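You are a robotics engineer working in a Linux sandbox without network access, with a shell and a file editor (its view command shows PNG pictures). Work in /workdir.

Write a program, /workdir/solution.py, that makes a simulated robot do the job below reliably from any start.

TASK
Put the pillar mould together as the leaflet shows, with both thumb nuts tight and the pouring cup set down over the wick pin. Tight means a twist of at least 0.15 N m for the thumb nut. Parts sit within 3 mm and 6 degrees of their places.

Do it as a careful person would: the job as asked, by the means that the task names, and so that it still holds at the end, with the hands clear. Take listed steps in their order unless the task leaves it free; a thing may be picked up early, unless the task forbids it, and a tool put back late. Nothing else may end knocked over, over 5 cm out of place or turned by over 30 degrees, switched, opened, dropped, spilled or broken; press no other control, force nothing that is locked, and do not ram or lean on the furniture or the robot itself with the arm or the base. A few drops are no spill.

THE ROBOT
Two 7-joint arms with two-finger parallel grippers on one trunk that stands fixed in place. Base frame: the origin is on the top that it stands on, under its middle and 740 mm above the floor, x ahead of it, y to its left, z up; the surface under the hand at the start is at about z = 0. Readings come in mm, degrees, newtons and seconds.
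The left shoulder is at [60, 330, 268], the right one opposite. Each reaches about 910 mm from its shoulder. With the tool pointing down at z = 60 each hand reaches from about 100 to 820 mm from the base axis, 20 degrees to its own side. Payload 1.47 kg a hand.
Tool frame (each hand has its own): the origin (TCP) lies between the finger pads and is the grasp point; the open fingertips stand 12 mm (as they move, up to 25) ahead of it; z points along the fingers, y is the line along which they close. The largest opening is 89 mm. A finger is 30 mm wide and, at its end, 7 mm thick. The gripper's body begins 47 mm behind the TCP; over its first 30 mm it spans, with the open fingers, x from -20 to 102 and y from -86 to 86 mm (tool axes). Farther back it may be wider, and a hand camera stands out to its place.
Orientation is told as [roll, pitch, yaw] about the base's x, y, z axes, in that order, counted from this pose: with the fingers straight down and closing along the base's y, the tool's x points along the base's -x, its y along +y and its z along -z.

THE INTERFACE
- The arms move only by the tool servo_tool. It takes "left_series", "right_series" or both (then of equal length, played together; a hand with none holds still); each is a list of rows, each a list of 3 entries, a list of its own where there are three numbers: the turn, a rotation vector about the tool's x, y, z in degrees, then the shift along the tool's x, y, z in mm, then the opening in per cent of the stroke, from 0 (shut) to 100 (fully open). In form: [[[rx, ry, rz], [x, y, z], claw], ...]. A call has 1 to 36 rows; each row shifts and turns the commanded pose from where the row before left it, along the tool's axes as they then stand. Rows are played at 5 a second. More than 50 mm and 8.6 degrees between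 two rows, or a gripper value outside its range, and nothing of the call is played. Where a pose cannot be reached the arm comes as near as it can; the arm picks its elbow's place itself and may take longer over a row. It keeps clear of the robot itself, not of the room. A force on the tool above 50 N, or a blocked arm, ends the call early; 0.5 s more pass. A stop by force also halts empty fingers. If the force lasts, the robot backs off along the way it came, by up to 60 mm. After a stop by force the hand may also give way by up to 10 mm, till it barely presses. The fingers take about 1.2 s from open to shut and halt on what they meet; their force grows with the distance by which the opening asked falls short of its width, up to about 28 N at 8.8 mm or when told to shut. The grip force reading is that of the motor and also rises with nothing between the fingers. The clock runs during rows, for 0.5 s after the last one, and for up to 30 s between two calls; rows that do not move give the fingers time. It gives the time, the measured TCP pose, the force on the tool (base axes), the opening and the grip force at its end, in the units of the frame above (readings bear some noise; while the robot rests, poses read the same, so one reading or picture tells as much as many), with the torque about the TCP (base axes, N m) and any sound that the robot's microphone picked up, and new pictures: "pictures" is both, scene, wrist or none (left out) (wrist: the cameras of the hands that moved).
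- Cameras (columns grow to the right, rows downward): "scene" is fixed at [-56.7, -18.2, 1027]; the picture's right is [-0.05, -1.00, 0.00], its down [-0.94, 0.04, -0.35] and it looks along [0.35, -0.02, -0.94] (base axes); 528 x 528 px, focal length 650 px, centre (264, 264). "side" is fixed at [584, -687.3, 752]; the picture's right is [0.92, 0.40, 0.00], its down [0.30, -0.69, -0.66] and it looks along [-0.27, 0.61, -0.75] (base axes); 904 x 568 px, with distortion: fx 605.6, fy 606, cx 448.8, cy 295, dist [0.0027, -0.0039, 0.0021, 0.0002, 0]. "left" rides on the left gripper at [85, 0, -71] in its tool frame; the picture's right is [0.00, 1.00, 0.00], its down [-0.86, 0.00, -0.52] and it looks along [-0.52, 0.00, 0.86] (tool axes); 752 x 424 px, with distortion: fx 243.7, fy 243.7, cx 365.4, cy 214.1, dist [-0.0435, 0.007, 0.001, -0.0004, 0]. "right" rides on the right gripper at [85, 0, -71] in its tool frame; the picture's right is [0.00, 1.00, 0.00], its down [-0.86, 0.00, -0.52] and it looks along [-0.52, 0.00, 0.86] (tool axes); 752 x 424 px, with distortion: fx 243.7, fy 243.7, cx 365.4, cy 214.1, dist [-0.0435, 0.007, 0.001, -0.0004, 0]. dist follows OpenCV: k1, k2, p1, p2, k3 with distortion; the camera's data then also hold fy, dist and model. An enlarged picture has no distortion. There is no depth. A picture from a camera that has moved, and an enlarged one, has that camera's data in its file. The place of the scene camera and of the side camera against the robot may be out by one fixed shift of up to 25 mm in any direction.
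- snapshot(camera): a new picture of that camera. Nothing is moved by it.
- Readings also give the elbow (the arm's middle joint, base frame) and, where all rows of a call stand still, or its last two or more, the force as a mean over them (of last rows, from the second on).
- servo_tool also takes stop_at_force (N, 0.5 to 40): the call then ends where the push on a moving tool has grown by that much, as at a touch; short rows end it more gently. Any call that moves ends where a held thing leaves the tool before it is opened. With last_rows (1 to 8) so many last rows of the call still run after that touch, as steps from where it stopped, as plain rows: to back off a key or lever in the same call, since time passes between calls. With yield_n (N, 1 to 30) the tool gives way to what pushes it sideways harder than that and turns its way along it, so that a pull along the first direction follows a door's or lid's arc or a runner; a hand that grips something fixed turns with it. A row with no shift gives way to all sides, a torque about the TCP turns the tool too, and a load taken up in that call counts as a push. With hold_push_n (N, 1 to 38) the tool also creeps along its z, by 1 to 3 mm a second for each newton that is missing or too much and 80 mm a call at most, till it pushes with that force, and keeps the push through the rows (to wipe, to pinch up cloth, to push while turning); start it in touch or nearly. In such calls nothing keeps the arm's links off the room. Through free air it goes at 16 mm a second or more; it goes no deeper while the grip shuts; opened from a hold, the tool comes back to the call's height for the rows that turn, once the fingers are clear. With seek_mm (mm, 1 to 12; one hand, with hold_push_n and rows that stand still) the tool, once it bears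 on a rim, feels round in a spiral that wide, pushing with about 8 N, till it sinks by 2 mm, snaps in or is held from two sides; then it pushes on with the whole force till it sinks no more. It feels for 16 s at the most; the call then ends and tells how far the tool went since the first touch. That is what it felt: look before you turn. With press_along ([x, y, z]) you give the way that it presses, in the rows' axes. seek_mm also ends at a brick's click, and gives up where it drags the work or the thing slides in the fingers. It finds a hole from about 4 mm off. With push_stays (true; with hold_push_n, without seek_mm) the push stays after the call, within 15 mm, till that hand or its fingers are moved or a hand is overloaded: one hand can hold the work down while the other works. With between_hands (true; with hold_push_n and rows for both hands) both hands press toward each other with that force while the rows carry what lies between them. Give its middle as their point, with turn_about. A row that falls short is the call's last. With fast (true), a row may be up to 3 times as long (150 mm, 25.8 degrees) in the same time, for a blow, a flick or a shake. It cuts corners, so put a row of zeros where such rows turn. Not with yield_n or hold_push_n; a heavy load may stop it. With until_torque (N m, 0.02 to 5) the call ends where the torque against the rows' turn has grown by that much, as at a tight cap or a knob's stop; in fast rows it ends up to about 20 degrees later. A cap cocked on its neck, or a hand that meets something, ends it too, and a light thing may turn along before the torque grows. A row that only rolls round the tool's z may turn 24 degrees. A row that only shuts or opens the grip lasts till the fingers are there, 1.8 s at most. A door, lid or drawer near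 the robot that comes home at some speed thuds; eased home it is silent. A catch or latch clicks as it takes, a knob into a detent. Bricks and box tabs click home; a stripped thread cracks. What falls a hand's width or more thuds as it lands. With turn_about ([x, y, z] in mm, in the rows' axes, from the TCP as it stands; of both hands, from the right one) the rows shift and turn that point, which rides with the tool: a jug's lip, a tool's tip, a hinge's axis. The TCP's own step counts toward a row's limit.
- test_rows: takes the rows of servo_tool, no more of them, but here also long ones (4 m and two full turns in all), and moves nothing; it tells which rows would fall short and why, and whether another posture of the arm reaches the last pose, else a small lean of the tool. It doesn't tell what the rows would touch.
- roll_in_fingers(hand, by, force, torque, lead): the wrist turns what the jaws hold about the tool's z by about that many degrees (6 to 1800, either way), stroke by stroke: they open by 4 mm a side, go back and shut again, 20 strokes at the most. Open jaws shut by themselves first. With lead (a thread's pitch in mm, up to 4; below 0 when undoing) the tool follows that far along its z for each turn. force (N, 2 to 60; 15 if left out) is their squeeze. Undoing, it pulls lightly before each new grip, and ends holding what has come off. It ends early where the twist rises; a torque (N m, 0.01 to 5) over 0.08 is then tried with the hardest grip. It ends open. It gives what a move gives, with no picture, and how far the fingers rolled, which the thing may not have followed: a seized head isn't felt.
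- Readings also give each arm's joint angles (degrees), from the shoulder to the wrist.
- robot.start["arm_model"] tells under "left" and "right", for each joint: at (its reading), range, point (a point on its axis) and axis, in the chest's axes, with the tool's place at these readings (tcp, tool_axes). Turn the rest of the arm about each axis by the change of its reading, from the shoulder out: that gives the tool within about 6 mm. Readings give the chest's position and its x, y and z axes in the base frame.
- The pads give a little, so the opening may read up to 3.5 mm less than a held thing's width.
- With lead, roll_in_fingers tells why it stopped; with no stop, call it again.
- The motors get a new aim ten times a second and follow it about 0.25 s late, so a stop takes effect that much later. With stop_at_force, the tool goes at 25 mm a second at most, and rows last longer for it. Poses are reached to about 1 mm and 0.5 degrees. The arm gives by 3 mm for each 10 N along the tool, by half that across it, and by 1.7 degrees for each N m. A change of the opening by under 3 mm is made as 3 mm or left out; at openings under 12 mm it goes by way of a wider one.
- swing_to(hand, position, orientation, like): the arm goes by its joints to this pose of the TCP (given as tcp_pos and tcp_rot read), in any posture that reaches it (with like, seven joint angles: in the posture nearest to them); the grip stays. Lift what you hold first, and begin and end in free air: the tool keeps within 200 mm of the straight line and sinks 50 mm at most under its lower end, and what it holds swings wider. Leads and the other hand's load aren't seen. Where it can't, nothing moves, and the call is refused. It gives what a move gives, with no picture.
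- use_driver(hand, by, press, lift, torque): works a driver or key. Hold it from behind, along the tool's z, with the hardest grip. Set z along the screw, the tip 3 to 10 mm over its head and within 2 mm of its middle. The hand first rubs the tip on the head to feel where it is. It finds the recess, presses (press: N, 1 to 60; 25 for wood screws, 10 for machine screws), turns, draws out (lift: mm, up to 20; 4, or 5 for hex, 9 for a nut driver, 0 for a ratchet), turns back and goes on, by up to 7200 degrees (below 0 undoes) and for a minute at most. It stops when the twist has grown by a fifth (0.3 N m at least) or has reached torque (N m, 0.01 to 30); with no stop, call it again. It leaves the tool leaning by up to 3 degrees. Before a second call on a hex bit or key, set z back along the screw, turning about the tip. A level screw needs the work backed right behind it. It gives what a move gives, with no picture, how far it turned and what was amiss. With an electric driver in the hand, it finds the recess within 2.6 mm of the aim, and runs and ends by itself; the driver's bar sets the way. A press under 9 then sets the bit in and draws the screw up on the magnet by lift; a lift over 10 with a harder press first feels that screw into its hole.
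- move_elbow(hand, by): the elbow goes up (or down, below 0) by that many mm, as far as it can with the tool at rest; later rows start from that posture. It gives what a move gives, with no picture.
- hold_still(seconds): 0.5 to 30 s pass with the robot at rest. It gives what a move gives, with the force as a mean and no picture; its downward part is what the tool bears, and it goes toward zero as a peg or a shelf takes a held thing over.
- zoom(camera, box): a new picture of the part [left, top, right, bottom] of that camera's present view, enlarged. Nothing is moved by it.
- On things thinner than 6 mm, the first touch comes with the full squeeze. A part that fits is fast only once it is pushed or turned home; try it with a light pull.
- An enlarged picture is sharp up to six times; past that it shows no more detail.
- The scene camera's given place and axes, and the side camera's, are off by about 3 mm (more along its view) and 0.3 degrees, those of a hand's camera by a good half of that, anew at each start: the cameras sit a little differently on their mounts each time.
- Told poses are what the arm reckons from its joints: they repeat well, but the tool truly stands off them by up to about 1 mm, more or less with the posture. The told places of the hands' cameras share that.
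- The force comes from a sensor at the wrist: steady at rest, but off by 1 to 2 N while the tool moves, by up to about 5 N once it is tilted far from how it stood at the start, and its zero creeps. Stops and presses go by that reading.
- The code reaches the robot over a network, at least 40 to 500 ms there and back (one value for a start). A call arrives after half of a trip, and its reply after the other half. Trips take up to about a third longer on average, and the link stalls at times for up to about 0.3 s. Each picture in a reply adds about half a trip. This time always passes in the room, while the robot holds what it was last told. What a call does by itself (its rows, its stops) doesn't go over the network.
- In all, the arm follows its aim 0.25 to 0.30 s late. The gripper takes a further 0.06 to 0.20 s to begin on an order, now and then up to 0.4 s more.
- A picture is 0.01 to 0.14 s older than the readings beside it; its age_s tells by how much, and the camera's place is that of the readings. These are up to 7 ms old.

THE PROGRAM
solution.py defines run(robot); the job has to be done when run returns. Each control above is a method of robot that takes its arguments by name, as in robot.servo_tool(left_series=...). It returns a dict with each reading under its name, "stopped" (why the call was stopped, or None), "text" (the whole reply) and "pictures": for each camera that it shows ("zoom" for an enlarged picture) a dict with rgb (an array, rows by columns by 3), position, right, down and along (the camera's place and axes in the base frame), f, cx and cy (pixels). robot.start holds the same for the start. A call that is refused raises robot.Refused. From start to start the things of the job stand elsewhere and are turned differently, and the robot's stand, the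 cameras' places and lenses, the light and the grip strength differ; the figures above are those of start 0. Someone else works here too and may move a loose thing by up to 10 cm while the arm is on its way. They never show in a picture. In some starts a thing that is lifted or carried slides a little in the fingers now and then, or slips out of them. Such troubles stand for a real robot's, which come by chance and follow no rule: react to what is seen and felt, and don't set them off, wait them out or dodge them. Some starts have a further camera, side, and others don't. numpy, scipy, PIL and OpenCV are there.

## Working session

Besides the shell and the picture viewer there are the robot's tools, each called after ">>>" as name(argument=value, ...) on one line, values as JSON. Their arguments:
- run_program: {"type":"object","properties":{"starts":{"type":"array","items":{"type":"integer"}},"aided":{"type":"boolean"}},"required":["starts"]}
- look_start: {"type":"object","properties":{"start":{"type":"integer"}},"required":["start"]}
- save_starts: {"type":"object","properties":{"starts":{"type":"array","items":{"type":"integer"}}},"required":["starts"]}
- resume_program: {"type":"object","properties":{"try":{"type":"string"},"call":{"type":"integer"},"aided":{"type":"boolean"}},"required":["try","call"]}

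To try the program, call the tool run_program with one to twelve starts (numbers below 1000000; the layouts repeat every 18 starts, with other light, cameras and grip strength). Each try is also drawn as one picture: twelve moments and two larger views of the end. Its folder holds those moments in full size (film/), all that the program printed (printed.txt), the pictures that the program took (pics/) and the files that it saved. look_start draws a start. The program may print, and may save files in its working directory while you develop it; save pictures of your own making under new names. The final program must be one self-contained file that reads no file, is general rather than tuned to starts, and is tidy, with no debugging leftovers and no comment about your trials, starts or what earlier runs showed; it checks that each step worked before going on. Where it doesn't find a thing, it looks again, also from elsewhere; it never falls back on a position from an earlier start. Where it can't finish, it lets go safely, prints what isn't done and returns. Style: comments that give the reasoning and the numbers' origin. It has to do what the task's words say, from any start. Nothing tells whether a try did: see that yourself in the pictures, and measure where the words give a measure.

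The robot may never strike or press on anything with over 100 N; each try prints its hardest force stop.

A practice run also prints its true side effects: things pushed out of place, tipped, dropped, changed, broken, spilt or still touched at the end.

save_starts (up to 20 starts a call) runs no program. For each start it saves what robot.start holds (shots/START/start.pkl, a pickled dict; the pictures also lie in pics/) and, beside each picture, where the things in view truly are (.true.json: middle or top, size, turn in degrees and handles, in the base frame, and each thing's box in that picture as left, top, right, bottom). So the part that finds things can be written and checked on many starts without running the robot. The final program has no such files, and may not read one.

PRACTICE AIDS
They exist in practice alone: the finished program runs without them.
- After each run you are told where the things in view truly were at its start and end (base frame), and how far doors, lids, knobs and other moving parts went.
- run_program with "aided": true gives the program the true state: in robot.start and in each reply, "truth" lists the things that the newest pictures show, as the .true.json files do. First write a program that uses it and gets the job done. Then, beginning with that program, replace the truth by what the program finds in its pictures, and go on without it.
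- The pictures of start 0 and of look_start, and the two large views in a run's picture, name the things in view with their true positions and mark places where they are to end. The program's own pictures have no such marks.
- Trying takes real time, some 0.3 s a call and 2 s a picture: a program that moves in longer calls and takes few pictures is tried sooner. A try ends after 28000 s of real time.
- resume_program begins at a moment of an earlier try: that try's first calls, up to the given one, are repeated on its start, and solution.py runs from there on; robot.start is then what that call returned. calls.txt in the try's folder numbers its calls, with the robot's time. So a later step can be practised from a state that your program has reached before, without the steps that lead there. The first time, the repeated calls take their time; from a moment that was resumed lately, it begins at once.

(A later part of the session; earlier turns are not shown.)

```bash
cd /workdir; cat src/10_head.py src/20_shapes.py
```

```text
"""Put the pillar mould together as its leaflet shows.

Order: wick pin, two mould halves, clamp collar, top plate, two thumb nuts, pouring cup.
Each part is found with the hand cameras by fitting its outline to enlarged pictures,
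picked up, measured again in the fingers, lowered into place under a force guard and
looked at once more. Lengths are in mm, angles in degrees, forces in N.
"""
import collections
import contextlib
import functools
import itertools
import math
import re

import cv2
import numpy as np
from scipy.spatial import cKDTree
from scipy.spatial.transform import Rotation


class Setback(Exception):
    """A step went wrong in a way that a new look and a new attempt may mend."""


class OutOfReach(Setback):
    """An arm cannot take a pose that it was thought to reach."""


class GiveUp(Exception):
    """The job cannot be finished."""


# ----------------------------------------------------------------------------------------
# Poses: 4 x 4 matrices
# ----------------------------------------------------------------------------------------

X, Y, Z = np.eye(3)


def shift(*offset):
    pose = np.eye(4)
    pose[:3, 3] = np.hstack(offset)
    return pose


def turn(axis, angle=1.0):
    """The rotation by the rotation vector axis * angle."""
    pose = np.eye(4)
    pose[:3, :3] = cv2.Rodrigues(np.multiply(axis, math.radians(angle)))[0]
    return pose


def inverse(pose):
    return np.linalg.inv(pose)


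def apply(pose, points):
    return np.asarray(points, float) @ pose[:3, :3].T + pose[:3, 3]


def place(pose):
    return pose[:3, 3].copy()


def rotation_vector(pose):
    return Rotation.from_matrix(pose[:3, :3]).as_rotvec(degrees=True)


def heading(direction):
    return math.degrees(math.atan2(direction[1], direction[0]))


def angle_between(a, b):
    return math.degrees(math.atan2(np.linalg.norm(np.cross(a, b)), np.dot(a, b)))


def unit(vectors):
    return vectors / (np.linalg.norm(vectors, axis=-1, keepdims=True) + 1e-12)


def wrap(angle):
    return (angle + 180) % 360 - 180


def at_height(pose, z):
    return shift(0, 0, z - pose[2, 3]) @ pose


def least_turn(a, b):
    """The smallest rotation that takes direction a to direction b."""
    return turn(unit(np.cross(a, b)), angle_between(a, b))


def from_axes(position, x, y, z):
    pose = shift(position)
    pose[:3, :3] = Rotation.from_matrix(np.column_stack([x, y, z])).as_matrix()
    return pose


def alike(a, b, distance, angle):
    """Whether two poses lie within that distance and angle of each other."""
    return (math.dist(place(a), place(b)) < distance
            and np.linalg.norm(rotation_vector(inverse(a) @ b)) < angle)


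def about(point, rotation):
    return shift(point) @ rotation @ shift(-np.asarray(point))


FINGERS_DOWN = np.diag([-1.0, 1.0, -1.0, 1.0])


def pointing_down(position, yaw):
    return shift(position) @ turn(Z, yaw) @ FINGERS_DOWN


# ----------------------------------------------------------------------------------------
# The kit. All sizes were measured in enlarged pictures. Each shape stands on z = 0 in its
# own frame, the way up that the leaflet shows, with its long side along x.
# ----------------------------------------------------------------------------------------

BOARD_TOP = 9.0      # the work board lies on the table, which is at z = 0
STUD_SPAN = 56.0     # from the middle of the mould base to each stud
BASE_TOP = 26.0      # this and the following heights count from the board
POCKET_FLOOR = 18.0
STUD_TIP = 121.0
PIN_LENGTH = 125.0
THREAD_PITCH = 1.0


def outline(points, closed=False, spacing=2.5):
    """Sample points and tangents along a chain of straight edges."""
    points = np.array(points, float)
    ends = np.roll(points, -1, axis=0) if closed else points[1:]
    rows = []
    for a, b in zip(points, ends):
        count = max(1, round(np.linalg.norm(b - a) / spacing))
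        share = (np.arange(count)[:, None] + 0.5) / count
        rows.append(np.hstack([a + share * (b - a), np.tile(unit(b - a), (count, 1))]))
    return np.vstack(rows)


def ring(radius, z, x=0.0):
    angle = np.linspace(0, 2 * np.pi, int(16 + 2.5 * radius), endpoint=False)
    cos, sin = np.cos(angle), np.sin(angle)
    return np.c_[x + radius * cos, radius * sin, np.full(len(angle), z), -sin, cos, 0 * sin]


def rectangle(half_x, half_y, z, radius=0.0):
    corners = [(sx * (half_x - radius) + radius * math.cos(a),
                sy * (half_y - radius) + radius * math.sin(a), z)
               for k, (sx, sy) in enumerate([(1, 1), (-1, 1), (-1, -1), (1, -1)])
               for a in np.radians(90 * k + np.linspace(0, 90, 5 if radius else 1))]
    return outline(corners, closed=True)


def in_slab(x, y, z, half_x, half_y, height, radius):
    corner = np.hypot(np.maximum(abs(x) - half_x + radius, 0),
                      np.maximum(abs(y) - half_y + radius, 0))
    return (corner < radius) & (z > 0) & (z < height)


class Shape:
    """A part's body (solid), the edges that show in a picture, and its colour.

    cones are the round walls (x, r0, z0, r1, z1), whose outline depends on the viewpoint.
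    rests are the tilts (rotation vectors) in which the part can lie on a flat top.
    """

    def __init__(self, name, low, high, solid, edges, cones=(), colour=None, rests=(),
                 is_round=False):
        self.name, self.solid, self.cones, self.colour = name, solid, cones, colour
        self.low, self.high = np.array(low, float), np.array(high, float)
        self.middle = (self.low + self.high) / 2
        self.radius = np.linalg.norm(self.high - self.middle)
        self.edges = np.vstack(edges)
        self.rests = [turn(tilt) for tilt in [(0, 0, 0), *rests]]
        self.is_round = is_round
        axes = [np.linspace(a + 0.2, b - 0.2, math.ceil((b - a) / 2) + 1)
                for a, b in zip(low, high)]
        grid = np.stack(np.meshgrid(*axes, indexing="ij"), -1).reshape(-1, 3)
        grid = grid[self.contains(grid)]
        buried = np.all([self.contains(grid + 2 * way) for way in (X, Y, Z, -X, -Y, -Z)], axis=0)
        self.skin = grid[~buried]

    def contains(self, points):
        inside = np.all((points > self.low) & (points < self.high), axis=-1)
        inside[inside] = self.solid(*points[inside].T)
        return inside

    def edges_from(self, eye):
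        """All edge samples, with the outlines of the round walls as seen from eye."""
        rows = [self.edges]
        for x, r0, z0, r1, z1 in self.cones:
            distance = math.hypot(eye[0] - x, eye[1])
            level_radius = r0 + (r1 - r0) * (eye[2] - z0) / (z1 - z0)
            if abs(level_radius) < distance:
                for side in (1, -1):
                    a = math.atan2(eye[1], eye[0] - x) + side * math.acos(level_radius / distance)
                    rows.append(outline([(x + r * math.cos(a), r * math.sin(a), z)
                                         for r, z in ((r0, z0), (r1, z1))]))
        return np.vstack(rows)


def base_shape():
    def solid(x, y, z):
        flare = np.clip(z - (BASE_TOP - 2), 0, None)
        pocket = (abs(x) < 28.6 + flare) & (abs(y) < 22.6 + flare) & (z > POCKET_FLOOR - 0.01)
        stud = np.hypot(abs(x) - STUD_SPAN, y) < np.where(z < 97.9, 5.4, 2.85)
        return in_slab(x, y, z, 80, 45, BASE_TOP - 0.4, 7) & ~pocket | stud

    edges = [rectangle(80, 45, BASE_TOP - 0.3, 7), rectangle(30.5, 24.5, BASE_TOP),
             rectangle(28.65, 22.65, BASE_TOP - 1.85), ring(3.6, POCKET_FLOOR)]
    cones = []
    for x in (STUD_SPAN, -STUD_SPAN):
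        edges += [ring(2.0, STUD_TIP, x), ring(4.7, 98, x)]
        cones += [(x, 5.45, 30, 5.45, 95), (x, 2.93, 99, 2.93, 118)]
    return Shape("mould base", (-80, -45, 0), (80, 45, STUD_TIP), solid, edges, cones)


def half_shape():
    """The frame's origin lies on the axis of the fluted cavity, which opens toward -y."""
    def flute(angle):
        return 14.7 + 1.4 * abs(np.sin(5 * angle))

    def solid(x, y, z):
        return (abs(x) < np.where(z < 40, 28, 25)) & (np.hypot(x, y) > flute(np.arctan2(y, x)))

    angle = np.linspace(0, np.pi, 31)
    cavity = np.c_[flute(angle) * np.cos(angle), flute(angle) * np.sin(angle)].tolist()
    edges = [outline([(*p, z) for p in cavity + [(-w, 0), (-w, 22), (w, 22), (w, 0)]], True)
             for z, w in ((0, 28), (80, 25))]
    for s in (1, -1):
        edges += [outline([(28 * s, y, 0), (28 * s, y, 40), (25 * s, y, 40), (25 * s, y, 80)])
                  for y in (0, 22)]
        edges += [outline([(w * s, 0, 40), (w * s, 22, 40)]) for w in (25, 28)]
        edges.append(outline([(14.7 * s, 0, 0), (14.7 * s, 0, 80)]))
    return Shape("mould half", (-28, 0, 0), (28, 22, 80), solid, edges, colour="pink",
                 rests=[90 * X, -90 * X, 90 * Y, -90 * Y, 180 * Y])


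def flat_shape(name, half_y, bore, in_window, window_edge, colour):
    """Collar and plate: 136 long and 8 thick; their openings have 1 mm chamfers."""
    def solid(x, y, z):
        flare = np.clip(abs(z - 4) - 3, 0, None)
        rim = np.clip(abs(z - 4) - 3.3, 0, None)
        return (in_slab(x, y, z, 68 - rim, half_y - rim, 8, 8) & ~in_window(x, y, flare + 0.05)
                & (np.hypot(abs(x) - STUD_SPAN, y) > bore + flare + 0.05))

    edges = [rectangle(68 - rim, half_y - rim, z, 8 - rim)
             for z, rim in ((0.7, 0), (7.3, 0), (8, 0.7))]
    for z in (1, 7):
        edges += [window_edge(z), ring(bore, z, STUD_SPAN), ring(bore, z, -STUD_SPAN)]
    return Shape(name, (-68, -half_y, 0), (68, half_y, 8), solid, edges, colour=colour)


def round_shape(name, outer, inner, rings, colour, rests):
    """A turned part, from the (radius, height) corners of its outer and inner profile."""
    def solid(x, y, z):
        r = np.hypot(x, y)
        return ((r < np.interp(z, *np.transpose(outer)[::-1]) - 0.05)
                & (r > np.interp(z, *np.transpose(inner)[::-1]) + 0.05))

    r, height = np.max(outer, axis=0)
    cones = [(0, *a, *b) for a, b in zip(outer, outer[1:]) if b[1] - a[1] > 3]
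    return Shape(name, (-r, -r, 0), (r, r, height), solid, [ring(*c) for c in rings], cones,
                 colour, rests, is_round=True)


BASE = base_shape()
HALF = half_shape()
COLLAR = flat_shape("clamp collar", 28, 6.0,
                    lambda x, y, more: (abs(x) < 25.55 + more) & (abs(y) < 22.6 + more),
                    lambda z: rectangle(25.55, 22.6, z), "blue")
PLATE = flat_shape("top plate", 23, 3.3, lambda x, y, more: np.hypot(x, y) < 14 + more,
                   lambda z: ring(14, z), None)
NUT = round_shape("thumb nut", [(7, 0), (7, 5), (12.45, 5.01), (12.45, 13.4), (11.85, 14)],
                  [(4, 0), (3.3, 0.7), (3.3, 13.3), (4, 14)],
                  [(7, 0), (12.45, 5.3), (12.45, 13.4), (11.85, 14),
                   (3.3, 0.7), (3.3, 13.3), (4, 14)],
                  "yellow", [45 * X, 90 * X, 135 * X, 180 * X])
CUP = round_shape("pouring cup", [(13.3, 0), (13.5, 7), (17, 7.01), (23, 15), (23, 31)],
                  [(2.3, 0), (2.3, 8), (10.4, 8.01), (20, 19), (20, 31)],
                  [(13.3, 0), (23, 15), (23, 31), (20, 31), (10.4, 8.1), (6.1, 8.1)],
                  "yellow", [55 * X, 90 * X, 180 * X])
PIN = round_shape("wick pin", [(1.4, 0), (2, 0.6), (2, PIN_LENGTH - 0.6), (1.4, PIN_LENGTH)],
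                  [(-1, 0), (-1, PIN_LENGTH)], [(1.4, 0), (1.4, PIN_LENGTH)], None, [90 * X])
STAND = Shape("pin stand", (-15, -15, 0), (15, 15, 24),
              lambda x, y, z: in_slab(x, y, z, 15, 15, 23.5, 3.5),
              [rectangle(15, 15, z, 3.5) for z in (0, 23.4)])
BAR = Shape("wooden bar", (-4, -18, 0), (4, 18, 8), lambda x, y, z: z < 8, [rectangle(4, 18, 8)])


class Part:
    """A shape at a pose in the robot's base frame."""

    def __init__(self, shape, pose):
        self.shape, self.pose = shape, pose
        self.views = []  # from all round, if it took such to make out how it lies

    def turn_over(self):
        self.pose = self.pose @ about(self.shape.middle, turn(X, 180))

    def moved(self, motion):
        return Part(self.shape, motion @ self.pose)

    @property
    def middle(self):
        return apply(self.pose, self.shape.middle)

    @property
    def axis(self):
        return self.pose[:3, 2]

    @property
    def tilt(self):
        return angle_between(self.axis, Z)

    @property
    def skin(self):
        return apply(self.pose, self.shape.skin)

    @property
    def corners(self):
        return apply(self.pose, list(itertools.product(*zip(self.shape.low, self.shape.high))))


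def resting(shape, attitude, xy, support):
    """The shape in that attitude, its middle over xy, its lowest point at height support."""
    middle = apply(attitude, shape.middle)
    lowest = apply(attitude, shape.skin)[:, 2].min() - 0.2
    return Part(shape, shift(xy[0] - middle[0], xy[1] - middle[1], support - lowest) @ attitude)


# ----------------------------------------------------------------------------------------
# The gripper, as boxes in its tool frame, measured in pictures taken square-on
# ----------------------------------------------------------------------------------------

STROKE = 88.9
CAMERA = np.array([85.0, 0.0, -71.0])


def tip_reach(width):
    """How far the fingertips stand ahead of the TCP: they swing on links 55 mm long."""
    return math.sqrt(55 ** 2 - (width / 2 - 8) ** 2) - 30


def gripper_boxes(width):
    """Rows of (low corner, high corner); the first two are the pads."""
    tip, inner = tip_reach(width), width / 2
    finger = [(15, 0, 7, 0, 39), (8, 7, 14, 8, 39), (12, 2, 19, 39, 56), (6, 8, 32, 50, 62),
              (6, 8, 47, 58, 85)]  # half width in x; outward from the pad; back from the tip
    boxes = [[(-w, min(s * (inner + a), s * (inner + b)), tip - d),
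              (w, max(s * (inner + a), s * (inner + b)), tip - c)]
             for w, a, b, c, d in finger for s in (1, -1)]
    boxes += [[(-22, -50, -80), (28, 50, -47)],      # palm
              [(-38, -50, -250), (38, 50, -80)],     # body and flange
              [(-51, -18, -118), (-22, 18, -76)],    # box on the side away from the camera
              [(69, -14, -102), (103, 14, -64)],     # camera
              [(38, -7, -125), (75, 7, -88)]]        # its rod
    return np.array(boxes, float)
```

```bash
cd /workdir; cat src/40_motion.py src/50_bench.py
```

```text
# ----------------------------------------------------------------------------------------
# Arms and hands
# ----------------------------------------------------------------------------------------

class Arm:
    """An arm's kinematics, from the model that the robot gives of it."""

    # A wall may stand 200 mm beside a shoulder (y = 330); the elbow's housing is 115 mm thick.
    ELBOW_SPREAD = 400.0
    JOINT_MARGIN = 8.0

    def __init__(self, model, chest):
        self.at, self.range = np.array(model["at"]), np.array(model["range"])
        self.points = apply(chest, model["point"])
        self.axes = unit(np.array(model["axis"]) @ chest[:3, :3].T)
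        self.tool = chest @ from_axes(model["tcp"], *model["tool_axes"])
        self.shoulder = self.points[0]

    def forward(self, joints):
        """The tool's pose, and a point on each joint's axis and that axis."""
        pose, points, axes = np.eye(4), [], []
        for point, axis, angle in zip(self.points, self.axes, joints - self.at):
            points.append(pose[:3, :3] @ point + pose[:3, 3])
            axes.append(pose[:3, :3] @ axis)
            step = turn(axis, angle)
            step[:3, 3] = point - step[:3, :3] @ point
            pose = pose @ step
        return pose @ self.tool, np.array(points), np.array(axes)

    def solve(self, tool, seed, fixed=()):
        """The joints that reach the pose with the least change from seed, as rows do; or None."""
        joints, lever = np.array(seed, float), 300.0  # mm that count as much as one radian
        for _ in range(25):
            pose, points, axes = self.forward(joints)
            twist = cv2.Rodrigues(tool[:3, :3] @ pose[:3, :3].T)[0].ravel()
            error = np.r_[place(tool) - place(pose), lever * twist]
            if np.linalg.norm(error) < 0.5:
                return joints
            jacobian = np.r_[np.cross(axes, place(pose) - points).T, lever * axes.T]
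            jacobian[:, list(fixed)] = 0
            step = np.degrees(jacobian.T @ np.linalg.solve(jacobian @ jacobian.T + 100 * np.eye(6),
                                                           error))
            joints += step * min(1, 30 / abs(step).max())
        return None

    def follow(self, joints, goal):
        """The joints after a straight move to goal; None if the arm may not go that way."""
        for tool in straight(self.forward(joints)[0], goal, 40, 15):
            joints = self.solve(tool, joints)
            if joints is None or not self.allows(joints):
                return None
        return joints

    def slack(self, joints):
        """Degrees left to the nearest joint's end."""
        return np.minimum(joints - self.range[:, 0], self.range[:, 1] - joints).min()

    def allows(self, joints):
        spheres = self.spheres(joints)
        # The forearm's corner is 30 mm slimmer than the elbow.
        spread = max(abs(spheres[3, 1]), abs(spheres[4, 1]) - 30)
        # With a part in the hand, the robot will not swing to or from a wrist that is turned over.
        return (self.slack(joints) > self.JOINT_MARGIN and spread < self.ELBOW_SPREAD
                and abs(joints[4]) < 115)

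    def spheres(self, joints):
        """The links as rows of (x, y, z, radius): shoulder to elbow (3), corner (4) to flange."""
        tool, points, axes = self.forward(joints)
        corner = points[4] + axes[4] * ((points[3] - points[4]) @ axes[4])
        centres = np.vstack([np.linspace(points[0], points[3], 4), np.linspace(corner, points[4], 5),
                             apply(tool, [(0, 0, -330), (0, 0, -250)])])
        return np.c_[centres, [100, 85, 85, 100, 75, 60, 60, 70, 75, 55, 55]]

    def postures(self, tool):
        """Postures for a pose: with the elbow straight up first, then swung to the sides."""
        flange = apply(tool, (0, 0, -260)) - self.shoulder
        if np.linalg.norm(flange) > 720:  # upper arm 298, forearm 351, wrist 76
            return
        bearing = heading(flange) * np.sign(self.axes[0, 2])
        upright = tool[2, 2] < -0.95
        for swivel in (0, 15, -15, 35, -35):
            for wrist in [(0, 60)] if upright else [(0, 60), (80, 60), (-80, 60), (0, -40)]:
                joints = self.solve(tool, [bearing, -10, swivel, 120, *wrist, 0], fixed=[2])
                if joints is not None:
                    joints[[0, 4, 6]] = wrap(joints[[0, 4, 6]])
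                    if self.allows(joints):
                        yield joints


def straight(start, goal, step, angle):
    """Poses along the straight line to goal, at most step mm and angle degrees apart."""
    way, twist = place(goal) - place(start), rotation_vector(inverse(start) @ goal)
    count = max(1, math.ceil(max(np.linalg.norm(way) / step, np.linalg.norm(twist) / angle)))
    return [shift(way * k / count) @ start @ turn(twist, k / count) for k in range(1, count + 1)]


class Hand:
    """One arm with its gripper and camera: its newest readings and its simple moves."""

    def __init__(self, robot, name):
        start = robot.start
        self.robot, self.name, self.side = robot, name, 1 if name == "left" else -1
        self.arm = Arm(start["arm_model"][name],
                       from_axes(start["chest position"], *start["chest axes"]))
        self.load = None       # what it holds: a Load
        self.lost_at = None    # where it was when it last lost a load
        self.read(start)
        self.aim = self.pose   # the commanded pose, from which rows count
        self.claw = 100.0
        self.shunned = []      # poses at which it has failed
        self.camera = Camera(name)
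        self.lens = View(start["pictures"][name], self.camera)
        self.mount = inverse(self.pose) @ self.lens.told

    def own(self, x, y, z, yaw):
        """A pose with the fingers down, given for the left hand and mirrored for the right."""
        return pointing_down((x, y * self.side, z), yaw * self.side)

    def read(self, reply):
        def reading(key):
            return np.array(reply[f"{self.name}_{key}"], float)

        roll, pitch, yaw = reading("tcp_rot")
        self.pose = (shift(reading("tcp_pos")) @ turn(Z, yaw) @ turn(Y, pitch) @ turn(X, roll)
                     @ FINGERS_DOWN)
        self.joints, self.width = reading("joint angles"), float(reading("width"))
        self.force = reading("ft_force")
        self.stopped, self.rested = reply["stopped"], False
        if self.load and (self.width < self.load.width - 2.5 or self.told_of_loss()):
            load, self.load, self.aim = self.load, None, self.pose
            self.lost_at = place(self.pose)
            # Left to themselves, the fingers might shut on a stud or the wick pin.
            self.set_opening(load.grasp.width + PLAY)
            raise Setback(f"the {load.shape.name} has slipped out of the fingers")
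        return reply

    def told_of_loss(self):
        """The robot's own word of a loss may come a call after the fingers have shown it."""
        return "left the tool" in str(self.stopped)

    def series(self, poses):
        steps = [inverse(a) @ b for a, b in zip([self.aim, *poses], poses)]
        rows = [[rotation_vector(step).tolist(), place(step).tolist(), self.claw] for step in steps]
        return {f"{self.name}_series": rows}

    def play(self, poses, **options):
        """Go through the poses; False if the touch that was asked for ended the move early."""
        for first in range(0, len(poses), 36):
            batch = poses[first:first + 36]
            reply = self.read(self.robot.servo_tool(**self.series(batch), **options))
            fell_short = "out of reach" in reply["text"]
            self.aim = self.pose if self.stopped or fell_short else batch[-1]
            if fell_short:
                self.shunned.append(poses[-1])
                raise OutOfReach(f"the {self.name} arm fell short of a pose")
            if self.told_of_loss():
                return self.play(straight(self.aim, poses[-1], 5, 3), **options)
            if self.stopped and "as much as was asked" in self.stopped:
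                return False
            if self.stopped:
                raise Setback(f"the {self.name} hand was stopped: {self.stopped}")
        return True

    def shuns(self, tool):
        """Whether the hand has failed at about that pose, or straight above or below it."""
        return any(alike(tool, at_height(pose, tool[2, 3]), 15, 15) for pose in self.shunned)

    def reaches(self, goal):
        """Ask the robot whether a straight move to goal is open to this arm."""
        reply = self.robot.test_rows(**self.series(straight(self.aim, goal, 35, 7)))
        return "every row is in reach" in reply["text"]

    def move(self, goal):
        """A straight move through free air."""
        for _ in range(3):
            self.play(straight(self.aim, goal, 35, 7))
            if alike(self.pose, goal, 2.2, 1.3):  # what friction in the joints may leave
                return
            self.aim = self.pose  # a push or a roll has moved the commanded pose

    def feel(self, goal, force, step=5.0):
        """A straight, slow move that ends at a touch; True if it got all the way."""
        return self.play(straight(self.aim, goal, step, 3), stop_at_force=force)

    def home_in(self, goal, point, force):
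        """Come down the last few mm to goal so that point (tool frame) is right over its place.

        Friction leaves the joints up to 1 mm short, so each step adds what the one before
        left undone. Returns that correction, for going on downward; None after a touch.
        """
        bias, target = np.eye(4), apply(goal, point)
        for height in (6, 4, 2, 0):
            if not self.feel(bias @ shift(0, 0, height) @ goal, force):
                return None
            miss = 0.8 * (target - apply(self.pose, point))
            twist = 0.8 * rotation_vector(goal @ inverse(self.pose))[2]
            bias = shift(*miss[:2], 0) @ about(target, turn(Z, twist)) @ bias
        return bias

    def swing(self, goal, joints):
        """Go to the posture by the joints; False if the robot finds no way there."""
        yaw, pitch, roll = Rotation.from_matrix((goal @ FINGERS_DOWN)[:3, :3]).as_euler("ZYX", True)
        try:
            self.read(self.robot.swing_to(hand=self.name, position=place(goal).tolist(),
                                          orientation=[roll, pitch, yaw], like=joints.tolist()))
        except self.robot.Refused:
            return False
        self.aim = self.pose if self.stopped else goal
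        if self.told_of_loss():
            return self.swing(goal, joints)
        if self.stopped:
            raise Setback(f"the {self.name} arm was stopped: {self.stopped}")
        return True

    def set_opening(self, width):
        self.claw = min(100.0, 100 * width / STROKE)
        self.play([self.aim])

    def roll(self, by, torque):
        """Screw down what stands between the fingers; True once it takes that torque."""
        self.read(self.robot.roll_in_fingers(hand=self.name, by=by, torque=torque,
                                             lead=THREAD_PITCH))
        self.aim, self.claw = self.pose, 100 * self.width / STROKE
        slipping = re.search(r"strokes slip, at about ([\d.]+)", str(self.stopped))
        return ("rose to the torque" in str(self.stopped)
                or bool(slipping) and float(slipping[1]) > 0.85 * torque)

    def rest(self, seconds=0.5):
        """The arm creeps on by some tenths of a millimetre after a call; wait that out."""
        if not self.rested:
            self.read(self.robot.hold_still(seconds=seconds))
            self.rested = True

    def view(self, picture):
        """Pictures and TCP readings disagree by about 1 mm; rows go by the readings."""
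        tool = told_pose(picture) @ inverse(self.mount)  # its axes have more digits
        tool[:3, 3] = place(self.pose)
        return View({**picture, "position": place(tool @ self.mount)}, self.camera, tool,
                    self.width, self.lens.gain)

    def look_around(self):
        self.rest()
        return self.view(self.robot.snapshot(camera=self.name)["pictures"][self.name])

    def faces(self, point):
        """Whether the point is well within the camera's view."""
        self.lens.told = self.pose @ self.mount
        return self.lens.in_frame(self.lens.project(point), 30)

    def look_at(self, points, margin):
        """An enlarged picture of the points, with margin mm around them."""
        self.rest()
        self.lens.told = self.pose @ self.mount
        return self.view(enlarge(self.robot, self.lens, points, margin))
# ----------------------------------------------------------------------------------------
# Grasps
# ----------------------------------------------------------------------------------------

MOST_LEAN = 65.0  # of the fingers, from straight down, when they take or leave a part
PLAY = 10.0       # how much wider than a part the fingers open: the studs leave no more room


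class Grasp:
    """A way to hold a shape. pose is the tool's in the part's frame; tip is where the shut
    fingers end. Of two grasps that both work, the one with less cost is taken."""

    def __init__(self, tip, closing, approach, width, cost=0.0):
        self.pose = from_axes(tip - tip_reach(width) * approach,
                              np.cross(closing, approach), closing, approach)
        self.tip, self.width, self.cost = tip, width, cost


class Load:
    """A part that the tool has just shut on. pose is the part's in the tool's frame."""

    def __init__(self, part, grasp, tool, width):
        self.shape, self.grasp, self.width, self.origin = part.shape, grasp, width, part.pose
        # The pads centre and square the part; along their faces it stays as it was met.
        error = inverse(part.pose @ grasp.pose) @ tool
        self.pose = inverse(grasp.pose @ shift(place(error) * (1, 0, 1))
                            @ turn(Y, rotation_vector(error)[1]))

    def at(self, tool):
        return Part(self.shape, tool @ self.pose)

    def squash(self):
        """The halves are rubber: in the grip they narrow to the fingers' opening."""
        narrowing = np.diag([1, self.width / self.grasp.width if self.shape is HALF else 1, 1, 1])
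        return self.grasp.pose @ narrowing @ inverse(self.grasp.pose)


def around(step):
    return [turn(Z, angle) for angle in range(0, 360, step)]


def grasps_from_above(shape):
    """The grasps with which an upright part can be put into the mould."""
    if shape is HALF:
        # By the narrow end, set back so that the 30 mm pads miss the other half.
        return [Grasp((0, 17, 58), s * X, -Z, 50) for s in (1, -1)]
    if shape is COLLAR:
        # Off its middle, since the palm comes down as far as the wick pin's top.
        return [Grasp((x, 0, z), s * Y, -Z, 56, cost) for x in (31, -31) for s in (1, -1)
                for z, cost in ((-4, 0), (1, 2), (3.5, 7))]
    if shape is PLATE:
< truncated lines 306-333 >
...nding a part up or fetching it out of a tight place."""
    grasps = []
    for point, closing, width, depths in holds(part):
        slant = abs(part.pose[2, :3] @ closing)
        for angle, s in itertools.product(range(0, 360, 15), (1, -1)):
            approach = turn(closing, angle)[:3, :3] @ (X if abs(closing[2]) > 0.5 else Z)
            lean = angle_between(part.pose[:3, :3] @ approach, -Z)
            tips = [point + depth * approach for depth in depths]
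            if part.shape in (NUT, CUP):
                # With their corners the pads get down to a low rim, and in beside a wall.
                tips += [tips[-1] + way * np.cross(closing, approach) for way in (11.5, -11.5)]
            grasps += [Grasp(tip, s * closing, approach, width,
                             cost=min(rank, len(depths)) + slant + (lean / 40) ** 2)
                       for rank, tip in enumerate(tips) if lean < MOST_LEAN]
    skin = part.shape.skin[::3]
    return [grasp for grasp in grasps if gripper_gap(grasp.pose, grasp.width + 2, skin) > 0]


# ----------------------------------------------------------------------------------------
# What stands on the bench, and how the arms keep clear of it
# ----------------------------------------------------------------------------------------

TRAVEL_HEIGHT = 168.0  # the wick pin ends at 140, and a swing sags a little


def box_corners(boxes):
    return np.array([corner for box in boxes for corner in itertools.product(*box.T)])


def lowest_point(tool, width=0.0):
    return apply(tool, box_corners(gripper_boxes(width)))[:, 2].min()


def headroom(tool, held):
    """How far the hand and the part that it holds, if any, are above the travelling height."""
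    return min(lowest_point(tool), held.corners[:, 2].min() if held else math.inf) - TRAVEL_HEIGHT


def raised(tool, held=None):
    """The pose above tool in which hand and part pass over everything on the board."""
    return shift(0, 0, max(0, -headroom(tool, held))) @ tool


def gripper_gap(tool, width, cloud):
    """The distance from the gripper to the nearest of the points, up to 25 mm."""
    boxes = gripper_boxes(width)
    local = apply(inverse(tool), cloud)
    local = local[np.all((local > boxes[:, 0].min(0) - 25) & (local < boxes[:, 1].max(0) + 25), 1)]
    outside = np.maximum(boxes[:, 0] - local[:, None], local[:, None] - boxes[:, 1]).clip(0)
    return math.sqrt(np.square(outside).sum(2).min(initial=25 ** 2))


def post(xy, radius, low, high):
    return np.vstack([ring(radius, z)[::4, :3] + (*xy, 0) for z in np.arange(low, high, 10)])


class Bench:
    """The mould base with what stands around it, the loose parts and the fitted ones.

    The base's frame has x along the board and y away from the robot. site is that frame as
    it was at first, with the base in the middle of the board and the leaflet behind it.
    """

    def __init__(self, hands):
        self.base = self.site = None
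        self.props = []   # the pin's stand and the bars under the flat parts
        self.loose = []
        self.fitted = {}  # step: its seat, in the base's frame
        # The robot refuses to bring a gripper nearer than 85 mm to the axis of its own
        # column, or to that of the other column and the shoulder on it.
        self.columns = {hand: np.vstack([post(hand.arm.shoulder[:2], 85, 0, 200),
                                         post(hand.other.arm.shoulder[:2], 87, 0, 340)])
                        for hand in hands}
        # The scene camera's pole stands on the origin, with a foot and a bracket.
        self.pole = np.vstack([post((0, 0), 55, 0, 60), post((40, 0), 35, 55, 110),
                               post((-10, 0), 35, 60, 700)])

    def set_base(self, base):
        self.base = Part(BASE, base.pose @ turn(Z, 0 if base.pose[0, 1] > 0 else 180))
        if self.site is None:
            self.site = self.base.pose

    def local(self, xy):
        return apply(inverse(self.site), (xy[0], xy[1], 0))[:2]

    def beyond_rim(self, xy):
        """How far xy lies outside the board, which is 800 by 320."""
        along, across = self.local(xy)
        return max(abs(along) - 400, abs(across - 10) - 160)

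    def on_rim(self, xy):
        """Whether xy lies on the board's rim, or on the leaflet's foot just behind it."""
        along, across = self.local(xy)
        return abs(self.beyond_rim(xy)) < 5 or across > 170 and abs(along) < 280

    def support(self, xy):
        """The height of the top under xy."""
        return BOARD_TOP if self.beyond_rim(xy) < 0 else 0.0

    def bedded(self, part):
        """The pose of a part. A lying pin's height is less sure in pictures than the top's."""
        support = self.support(part.middle)
        if part.shape is PIN and abs(part.tilt - 90) < 3 and part.middle[2] < support + 5.5:
            return resting(PIN, levelled(part).pose, part.middle, support).pose
        return part.pose

    def may_hold_a_part(self, xy):
        """Leaves out the leaflet, the walls and the floor, which bear the parts' colours too."""
        along, across = self.local(xy)
        return xy[0] > 20 and abs(along) < 600 and across < (200 if abs(along) < 230 else 350)

    def on_mould(self, part):
        return (abs(apply(inverse(self.base.pose), part.skin)[:, :2]) < BASE.high[:2]).all(1).any()

    def in_mould(self, step):
        return Part(step.shape, self.base.pose @ self.fitted[step])

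    def parts(self, without=None):
        """Everything on the bench but one part or one step's part."""
        if self.base is None:
            return []
        fitted = [self.in_mould(step) for step in self.fitted if step is not without]
        return [part for part in (self.base, *self.props, *self.loose, *fitted)
                if part is not without]

    def furniture(self):
        if self.base is None:
            return self.pole
        # The leaflet leans back from 185 mm behind the base to a height of 265.
        leaflet = [(x, 185 + 195 * t, 265 * t - BOARD_TOP)
                   for x in range(-240, 241, 15) for t in np.linspace(0, 1, 25)]
        return np.vstack([self.pole, apply(self.site, leaflet)])

    def cloud(self, without=None):
        """Points on everything that a gripper must not meet."""
        return np.vstack([self.furniture(), *(part.skin[::2] for part in self.parts(without))])

    def floor_gap(self, tool, width):
        corners = apply(tool, box_corners(gripper_boxes(width)))
        lowest = corners[np.argsort(corners[:, 2])[:24]]
        return min(corner[2] - self.support(corner) for corner in lowest)

    def free_spots(self, part):
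        """Places on the board with room around them to set the part down, the roomiest first."""
        grid = itertools.product(range(-345, 346, 30), range(-100, 121, 20), [0])
        spots = apply(self.site, list(grid))[:, :2]
        room = cKDTree(self.cloud(without=part)[:, :2]).query(spots)[0] - part.shape.radius
        merit = np.minimum(room, 70) - 0.1 * np.linalg.norm(spots - (380, 0), axis=1)
        chosen = []
        for index in np.argsort(-merit):
            if room[index] > 15 and all(math.dist(spots[index], spot) > 90 for spot in chosen):
                chosen.append(spots[index])
        return chosen[:6]


class Planner:
    """Judges poses and postures against the bench as it is now."""

    def __init__(self, bench, without=None):
        self.bench, self.cloud = bench, bench.cloud(without)
        self.tree = cKDTree(self.cloud)
        self.known = {}

    def links_clear(self, hand, joints, other_joints):
        spheres = hand.arm.spheres(joints)[2:]
        others = hand.other.arm.spheres(other_joints)
        gaps = np.linalg.norm(spheres[:, None, :3] - others[:, :3], axis=2) - others[:, 3]
        room = np.minimum.reduce([gaps.min(1), self.tree.query(spheres[:, :3])[0],
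                                  spheres[:, 2] - BOARD_TOP])
        return np.all(room > spheres[:, 3])

    def way_down(self, hand, top, tool, other_joints):
        """A posture at top from which the arm can come straight to tool, and the one there."""
        if any(gripper_gap(pose, STROKE, self.bench.columns[hand]) == 0
               for pose in straight(top, tool, 50, 90) + [top]):
            return None, None
        for joints in hand.arm.postures(top):
            low = hand.arm.follow(joints, tool)
            if low is not None and all(self.links_clear(hand, q, other_joints)
                                       for q in (joints, low)):
                return joints, low
        return None, None

    def swing_clear(self, hand, start, end):
        """Whether hand and load stay in free air while the joints go evenly from start to end."""
        for joints in np.linspace(start, end, 12)[1:]:
            tool = hand.arm.forward(joints)[0]
            if not (abs(hand.arm.spheres(joints)[3, 1]) < Arm.ELBOW_SPREAD + 10
                    and headroom(tool, hand.load and hand.load.at(tool)) > -22
                    and gripper_gap(tool, hand.width, self.cloud) > 5
                    and self.links_clear(hand, joints, hand.other.joints)):
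                return False
        return True

    def room(self, tool, width):
        """The least gap around the gripper while it shuts on that width."""
        openings = (width, width + PLAY)
        if min(self.bench.floor_gap(tool, opening) for opening in openings) < 0.3:
            return 0.0
        return min(gripper_gap(tool, opening, self.cloud) for opening in openings)

    def cost(self, hand, part, grasp):
        """How awkward it is to take or leave the part where it is, with that grasp."""
        tool = part.pose @ grasp.pose
        key = (hand.name, grasp.width, *np.round(tool[:3].ravel(), 2))
            self.known[key] = math.inf
            gap = self.room(tool, grasp.width)
            if gap > 1.2 and not hand.shuns(tool):
                top, low = self.way_down(hand, raised(tool, part), tool, hand.other.parked)
                if top is not None:
                    slack = min(hand.arm.slack(top), hand.arm.slack(low))
                    radius = np.linalg.norm((place(tool) - hand.arm.shoulder)[:2])
                    self.known[key] = 12 / gap + 25 / slack + ((radius - 400) / 200) ** 2

    def fitting(self, hands, part, seats):
        """The best (cost, hand, grasp, seat) that takes the part straight to one of the seats."""
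        best = (math.inf, None, None, None)
        if part.tilt < 25:
            grasps = grasps_from_above(part.shape)
        else:  # the pin cannot stand by itself; the hand goes level to set it in
            grasps = grasps_from_any_side(part) if part.shape is PIN else []
        for hand, grasp in itertools.product(hands, grasps):
            taking = grasp.cost + self.cost(hand, part, grasp)
            for seat in seats if taking < best[0] else []:
                seated = Part(part.shape, self.bench.base.pose @ seat)
                cost = taking + self.cost(hand, seated, grasp)
                if cost < best[0]:
                    best = (cost, hand, grasp, seat)
        return best

    def staging(self, hands, part):
        """A (hand, grasp, part as it is let go) that brings it to a free spot, or None.

        It is set upright if that can be done, else on its side, else on its head, so that
        a hand can go on from there. Failing all that, it is set down as it hangs.
        """
        spots, grasps = self.bench.free_spots(part), grasps_from_any_side(part)
        if part.shape in (COLLAR, PLATE):
            aims = [(0,)]
        elif part.shape is PIN:
            aims = [(90, -90)]
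        else:
            aims = [(0,), (90, -90), (180,)][:1 + (part.tilt > 25) + (part.tilt > 135)]
        for tilts in [*aims, None]:
            best = (math.inf, None)
            for (awkwardness, grasp, rest), hand in itertools.product(
                    turnings(part.shape, grasps, tilts), hands):
                if awkwardness + 3 > best[0]:  # taking and leaving cost 3 at the very least
                    break
                taking = awkwardness + self.cost(hand, part, grasp)
                if taking + 1.5 > best[0] or taking == math.inf:
                    continue
                onward = onward_grasps(settled(rest))
                for spot, spin in itertools.product(spots, around(45)):
                    goal = rest.moved(shift(spot, 0) @ spin)
                    cost = taking + self.cost(hand, goal, grasp)
                    if cost < best[0] and (tilts is None or any(
                            self.cost(other, settled(goal), way) < 8
                            for way in onward for other in hands)):
                        best = (cost, (hand, grasp, goal))
            if best[1]:
                return best[1]
        return None


def turnings(shape, grasps, tilts):
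    """Ways to set a part down with the grasps, the easiest first.

    It is turned about the line between the pads to one of the tilts, or for None so that the
    fingers point down. Each way is (awkwardness, grasp, the part let go over the origin).
    """
    ways = []
    for grasp in grasps:
        if tilts is None:
            attitudes = [FINGERS_DOWN @ inverse(grasp.pose)]
        elif abs(grasp.pose[2, 1]) > 0.5 and not shape.is_round:
            # Held by its faces, it is let go at a slant, from which it falls flat.
            attitudes = [turn(grasp.pose[:3, 0], slant) for slant in (32, -32, 42, -42)]
        else:
            attitudes = [turn(grasp.pose[:3, 1], tilt) for tilt in tilts]
        for attitude in attitudes:
            lean = angle_between((attitude @ grasp.pose)[:3, 2], -Z)
            if lean < MOST_LEAN:
                rest = resting(shape, attitude, (0, 0), BOARD_TOP)
                # A fingertip may meet the board first; the part then drops the last bit.
                drop = max(0, BOARD_TOP + 0.5 - min(lowest_point(rest.pose @ grasp.pose, opening)
                                                    for opening in grasp.width + np.r_[0, PLAY]))
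                if drop < 3.5:
                    ways.append((grasp.cost + (lean / 40) ** 2 + drop / 2, grasp,
                                 rest.moved(shift(0, 0, drop))))
    return sorted(ways, key=lambda way: way[0])


def settled(part):
    """How a part that is let go on the board comes to lie."""
    return resting(part.shape, levelled(part).pose, part.middle, BOARD_TOP)


def onward_grasps(part):
    """A few grasps that would bring a part on the board nearer to being fitted."""
    if part.tilt < 25:
        grasps = grasps_from_above(part.shape)
    else:
        tilts = (90, -90) if part.tilt > 135 or part.shape is PIN else (0,)
        grasps = [way[1] for way in turnings(part.shape, grasps_from_any_side(part), tilts)]
    return [grasp for grasp in grasps
            if lowest_point(part.pose @ grasp.pose, grasp.width) > BOARD_TOP + 0.3][:4]
```

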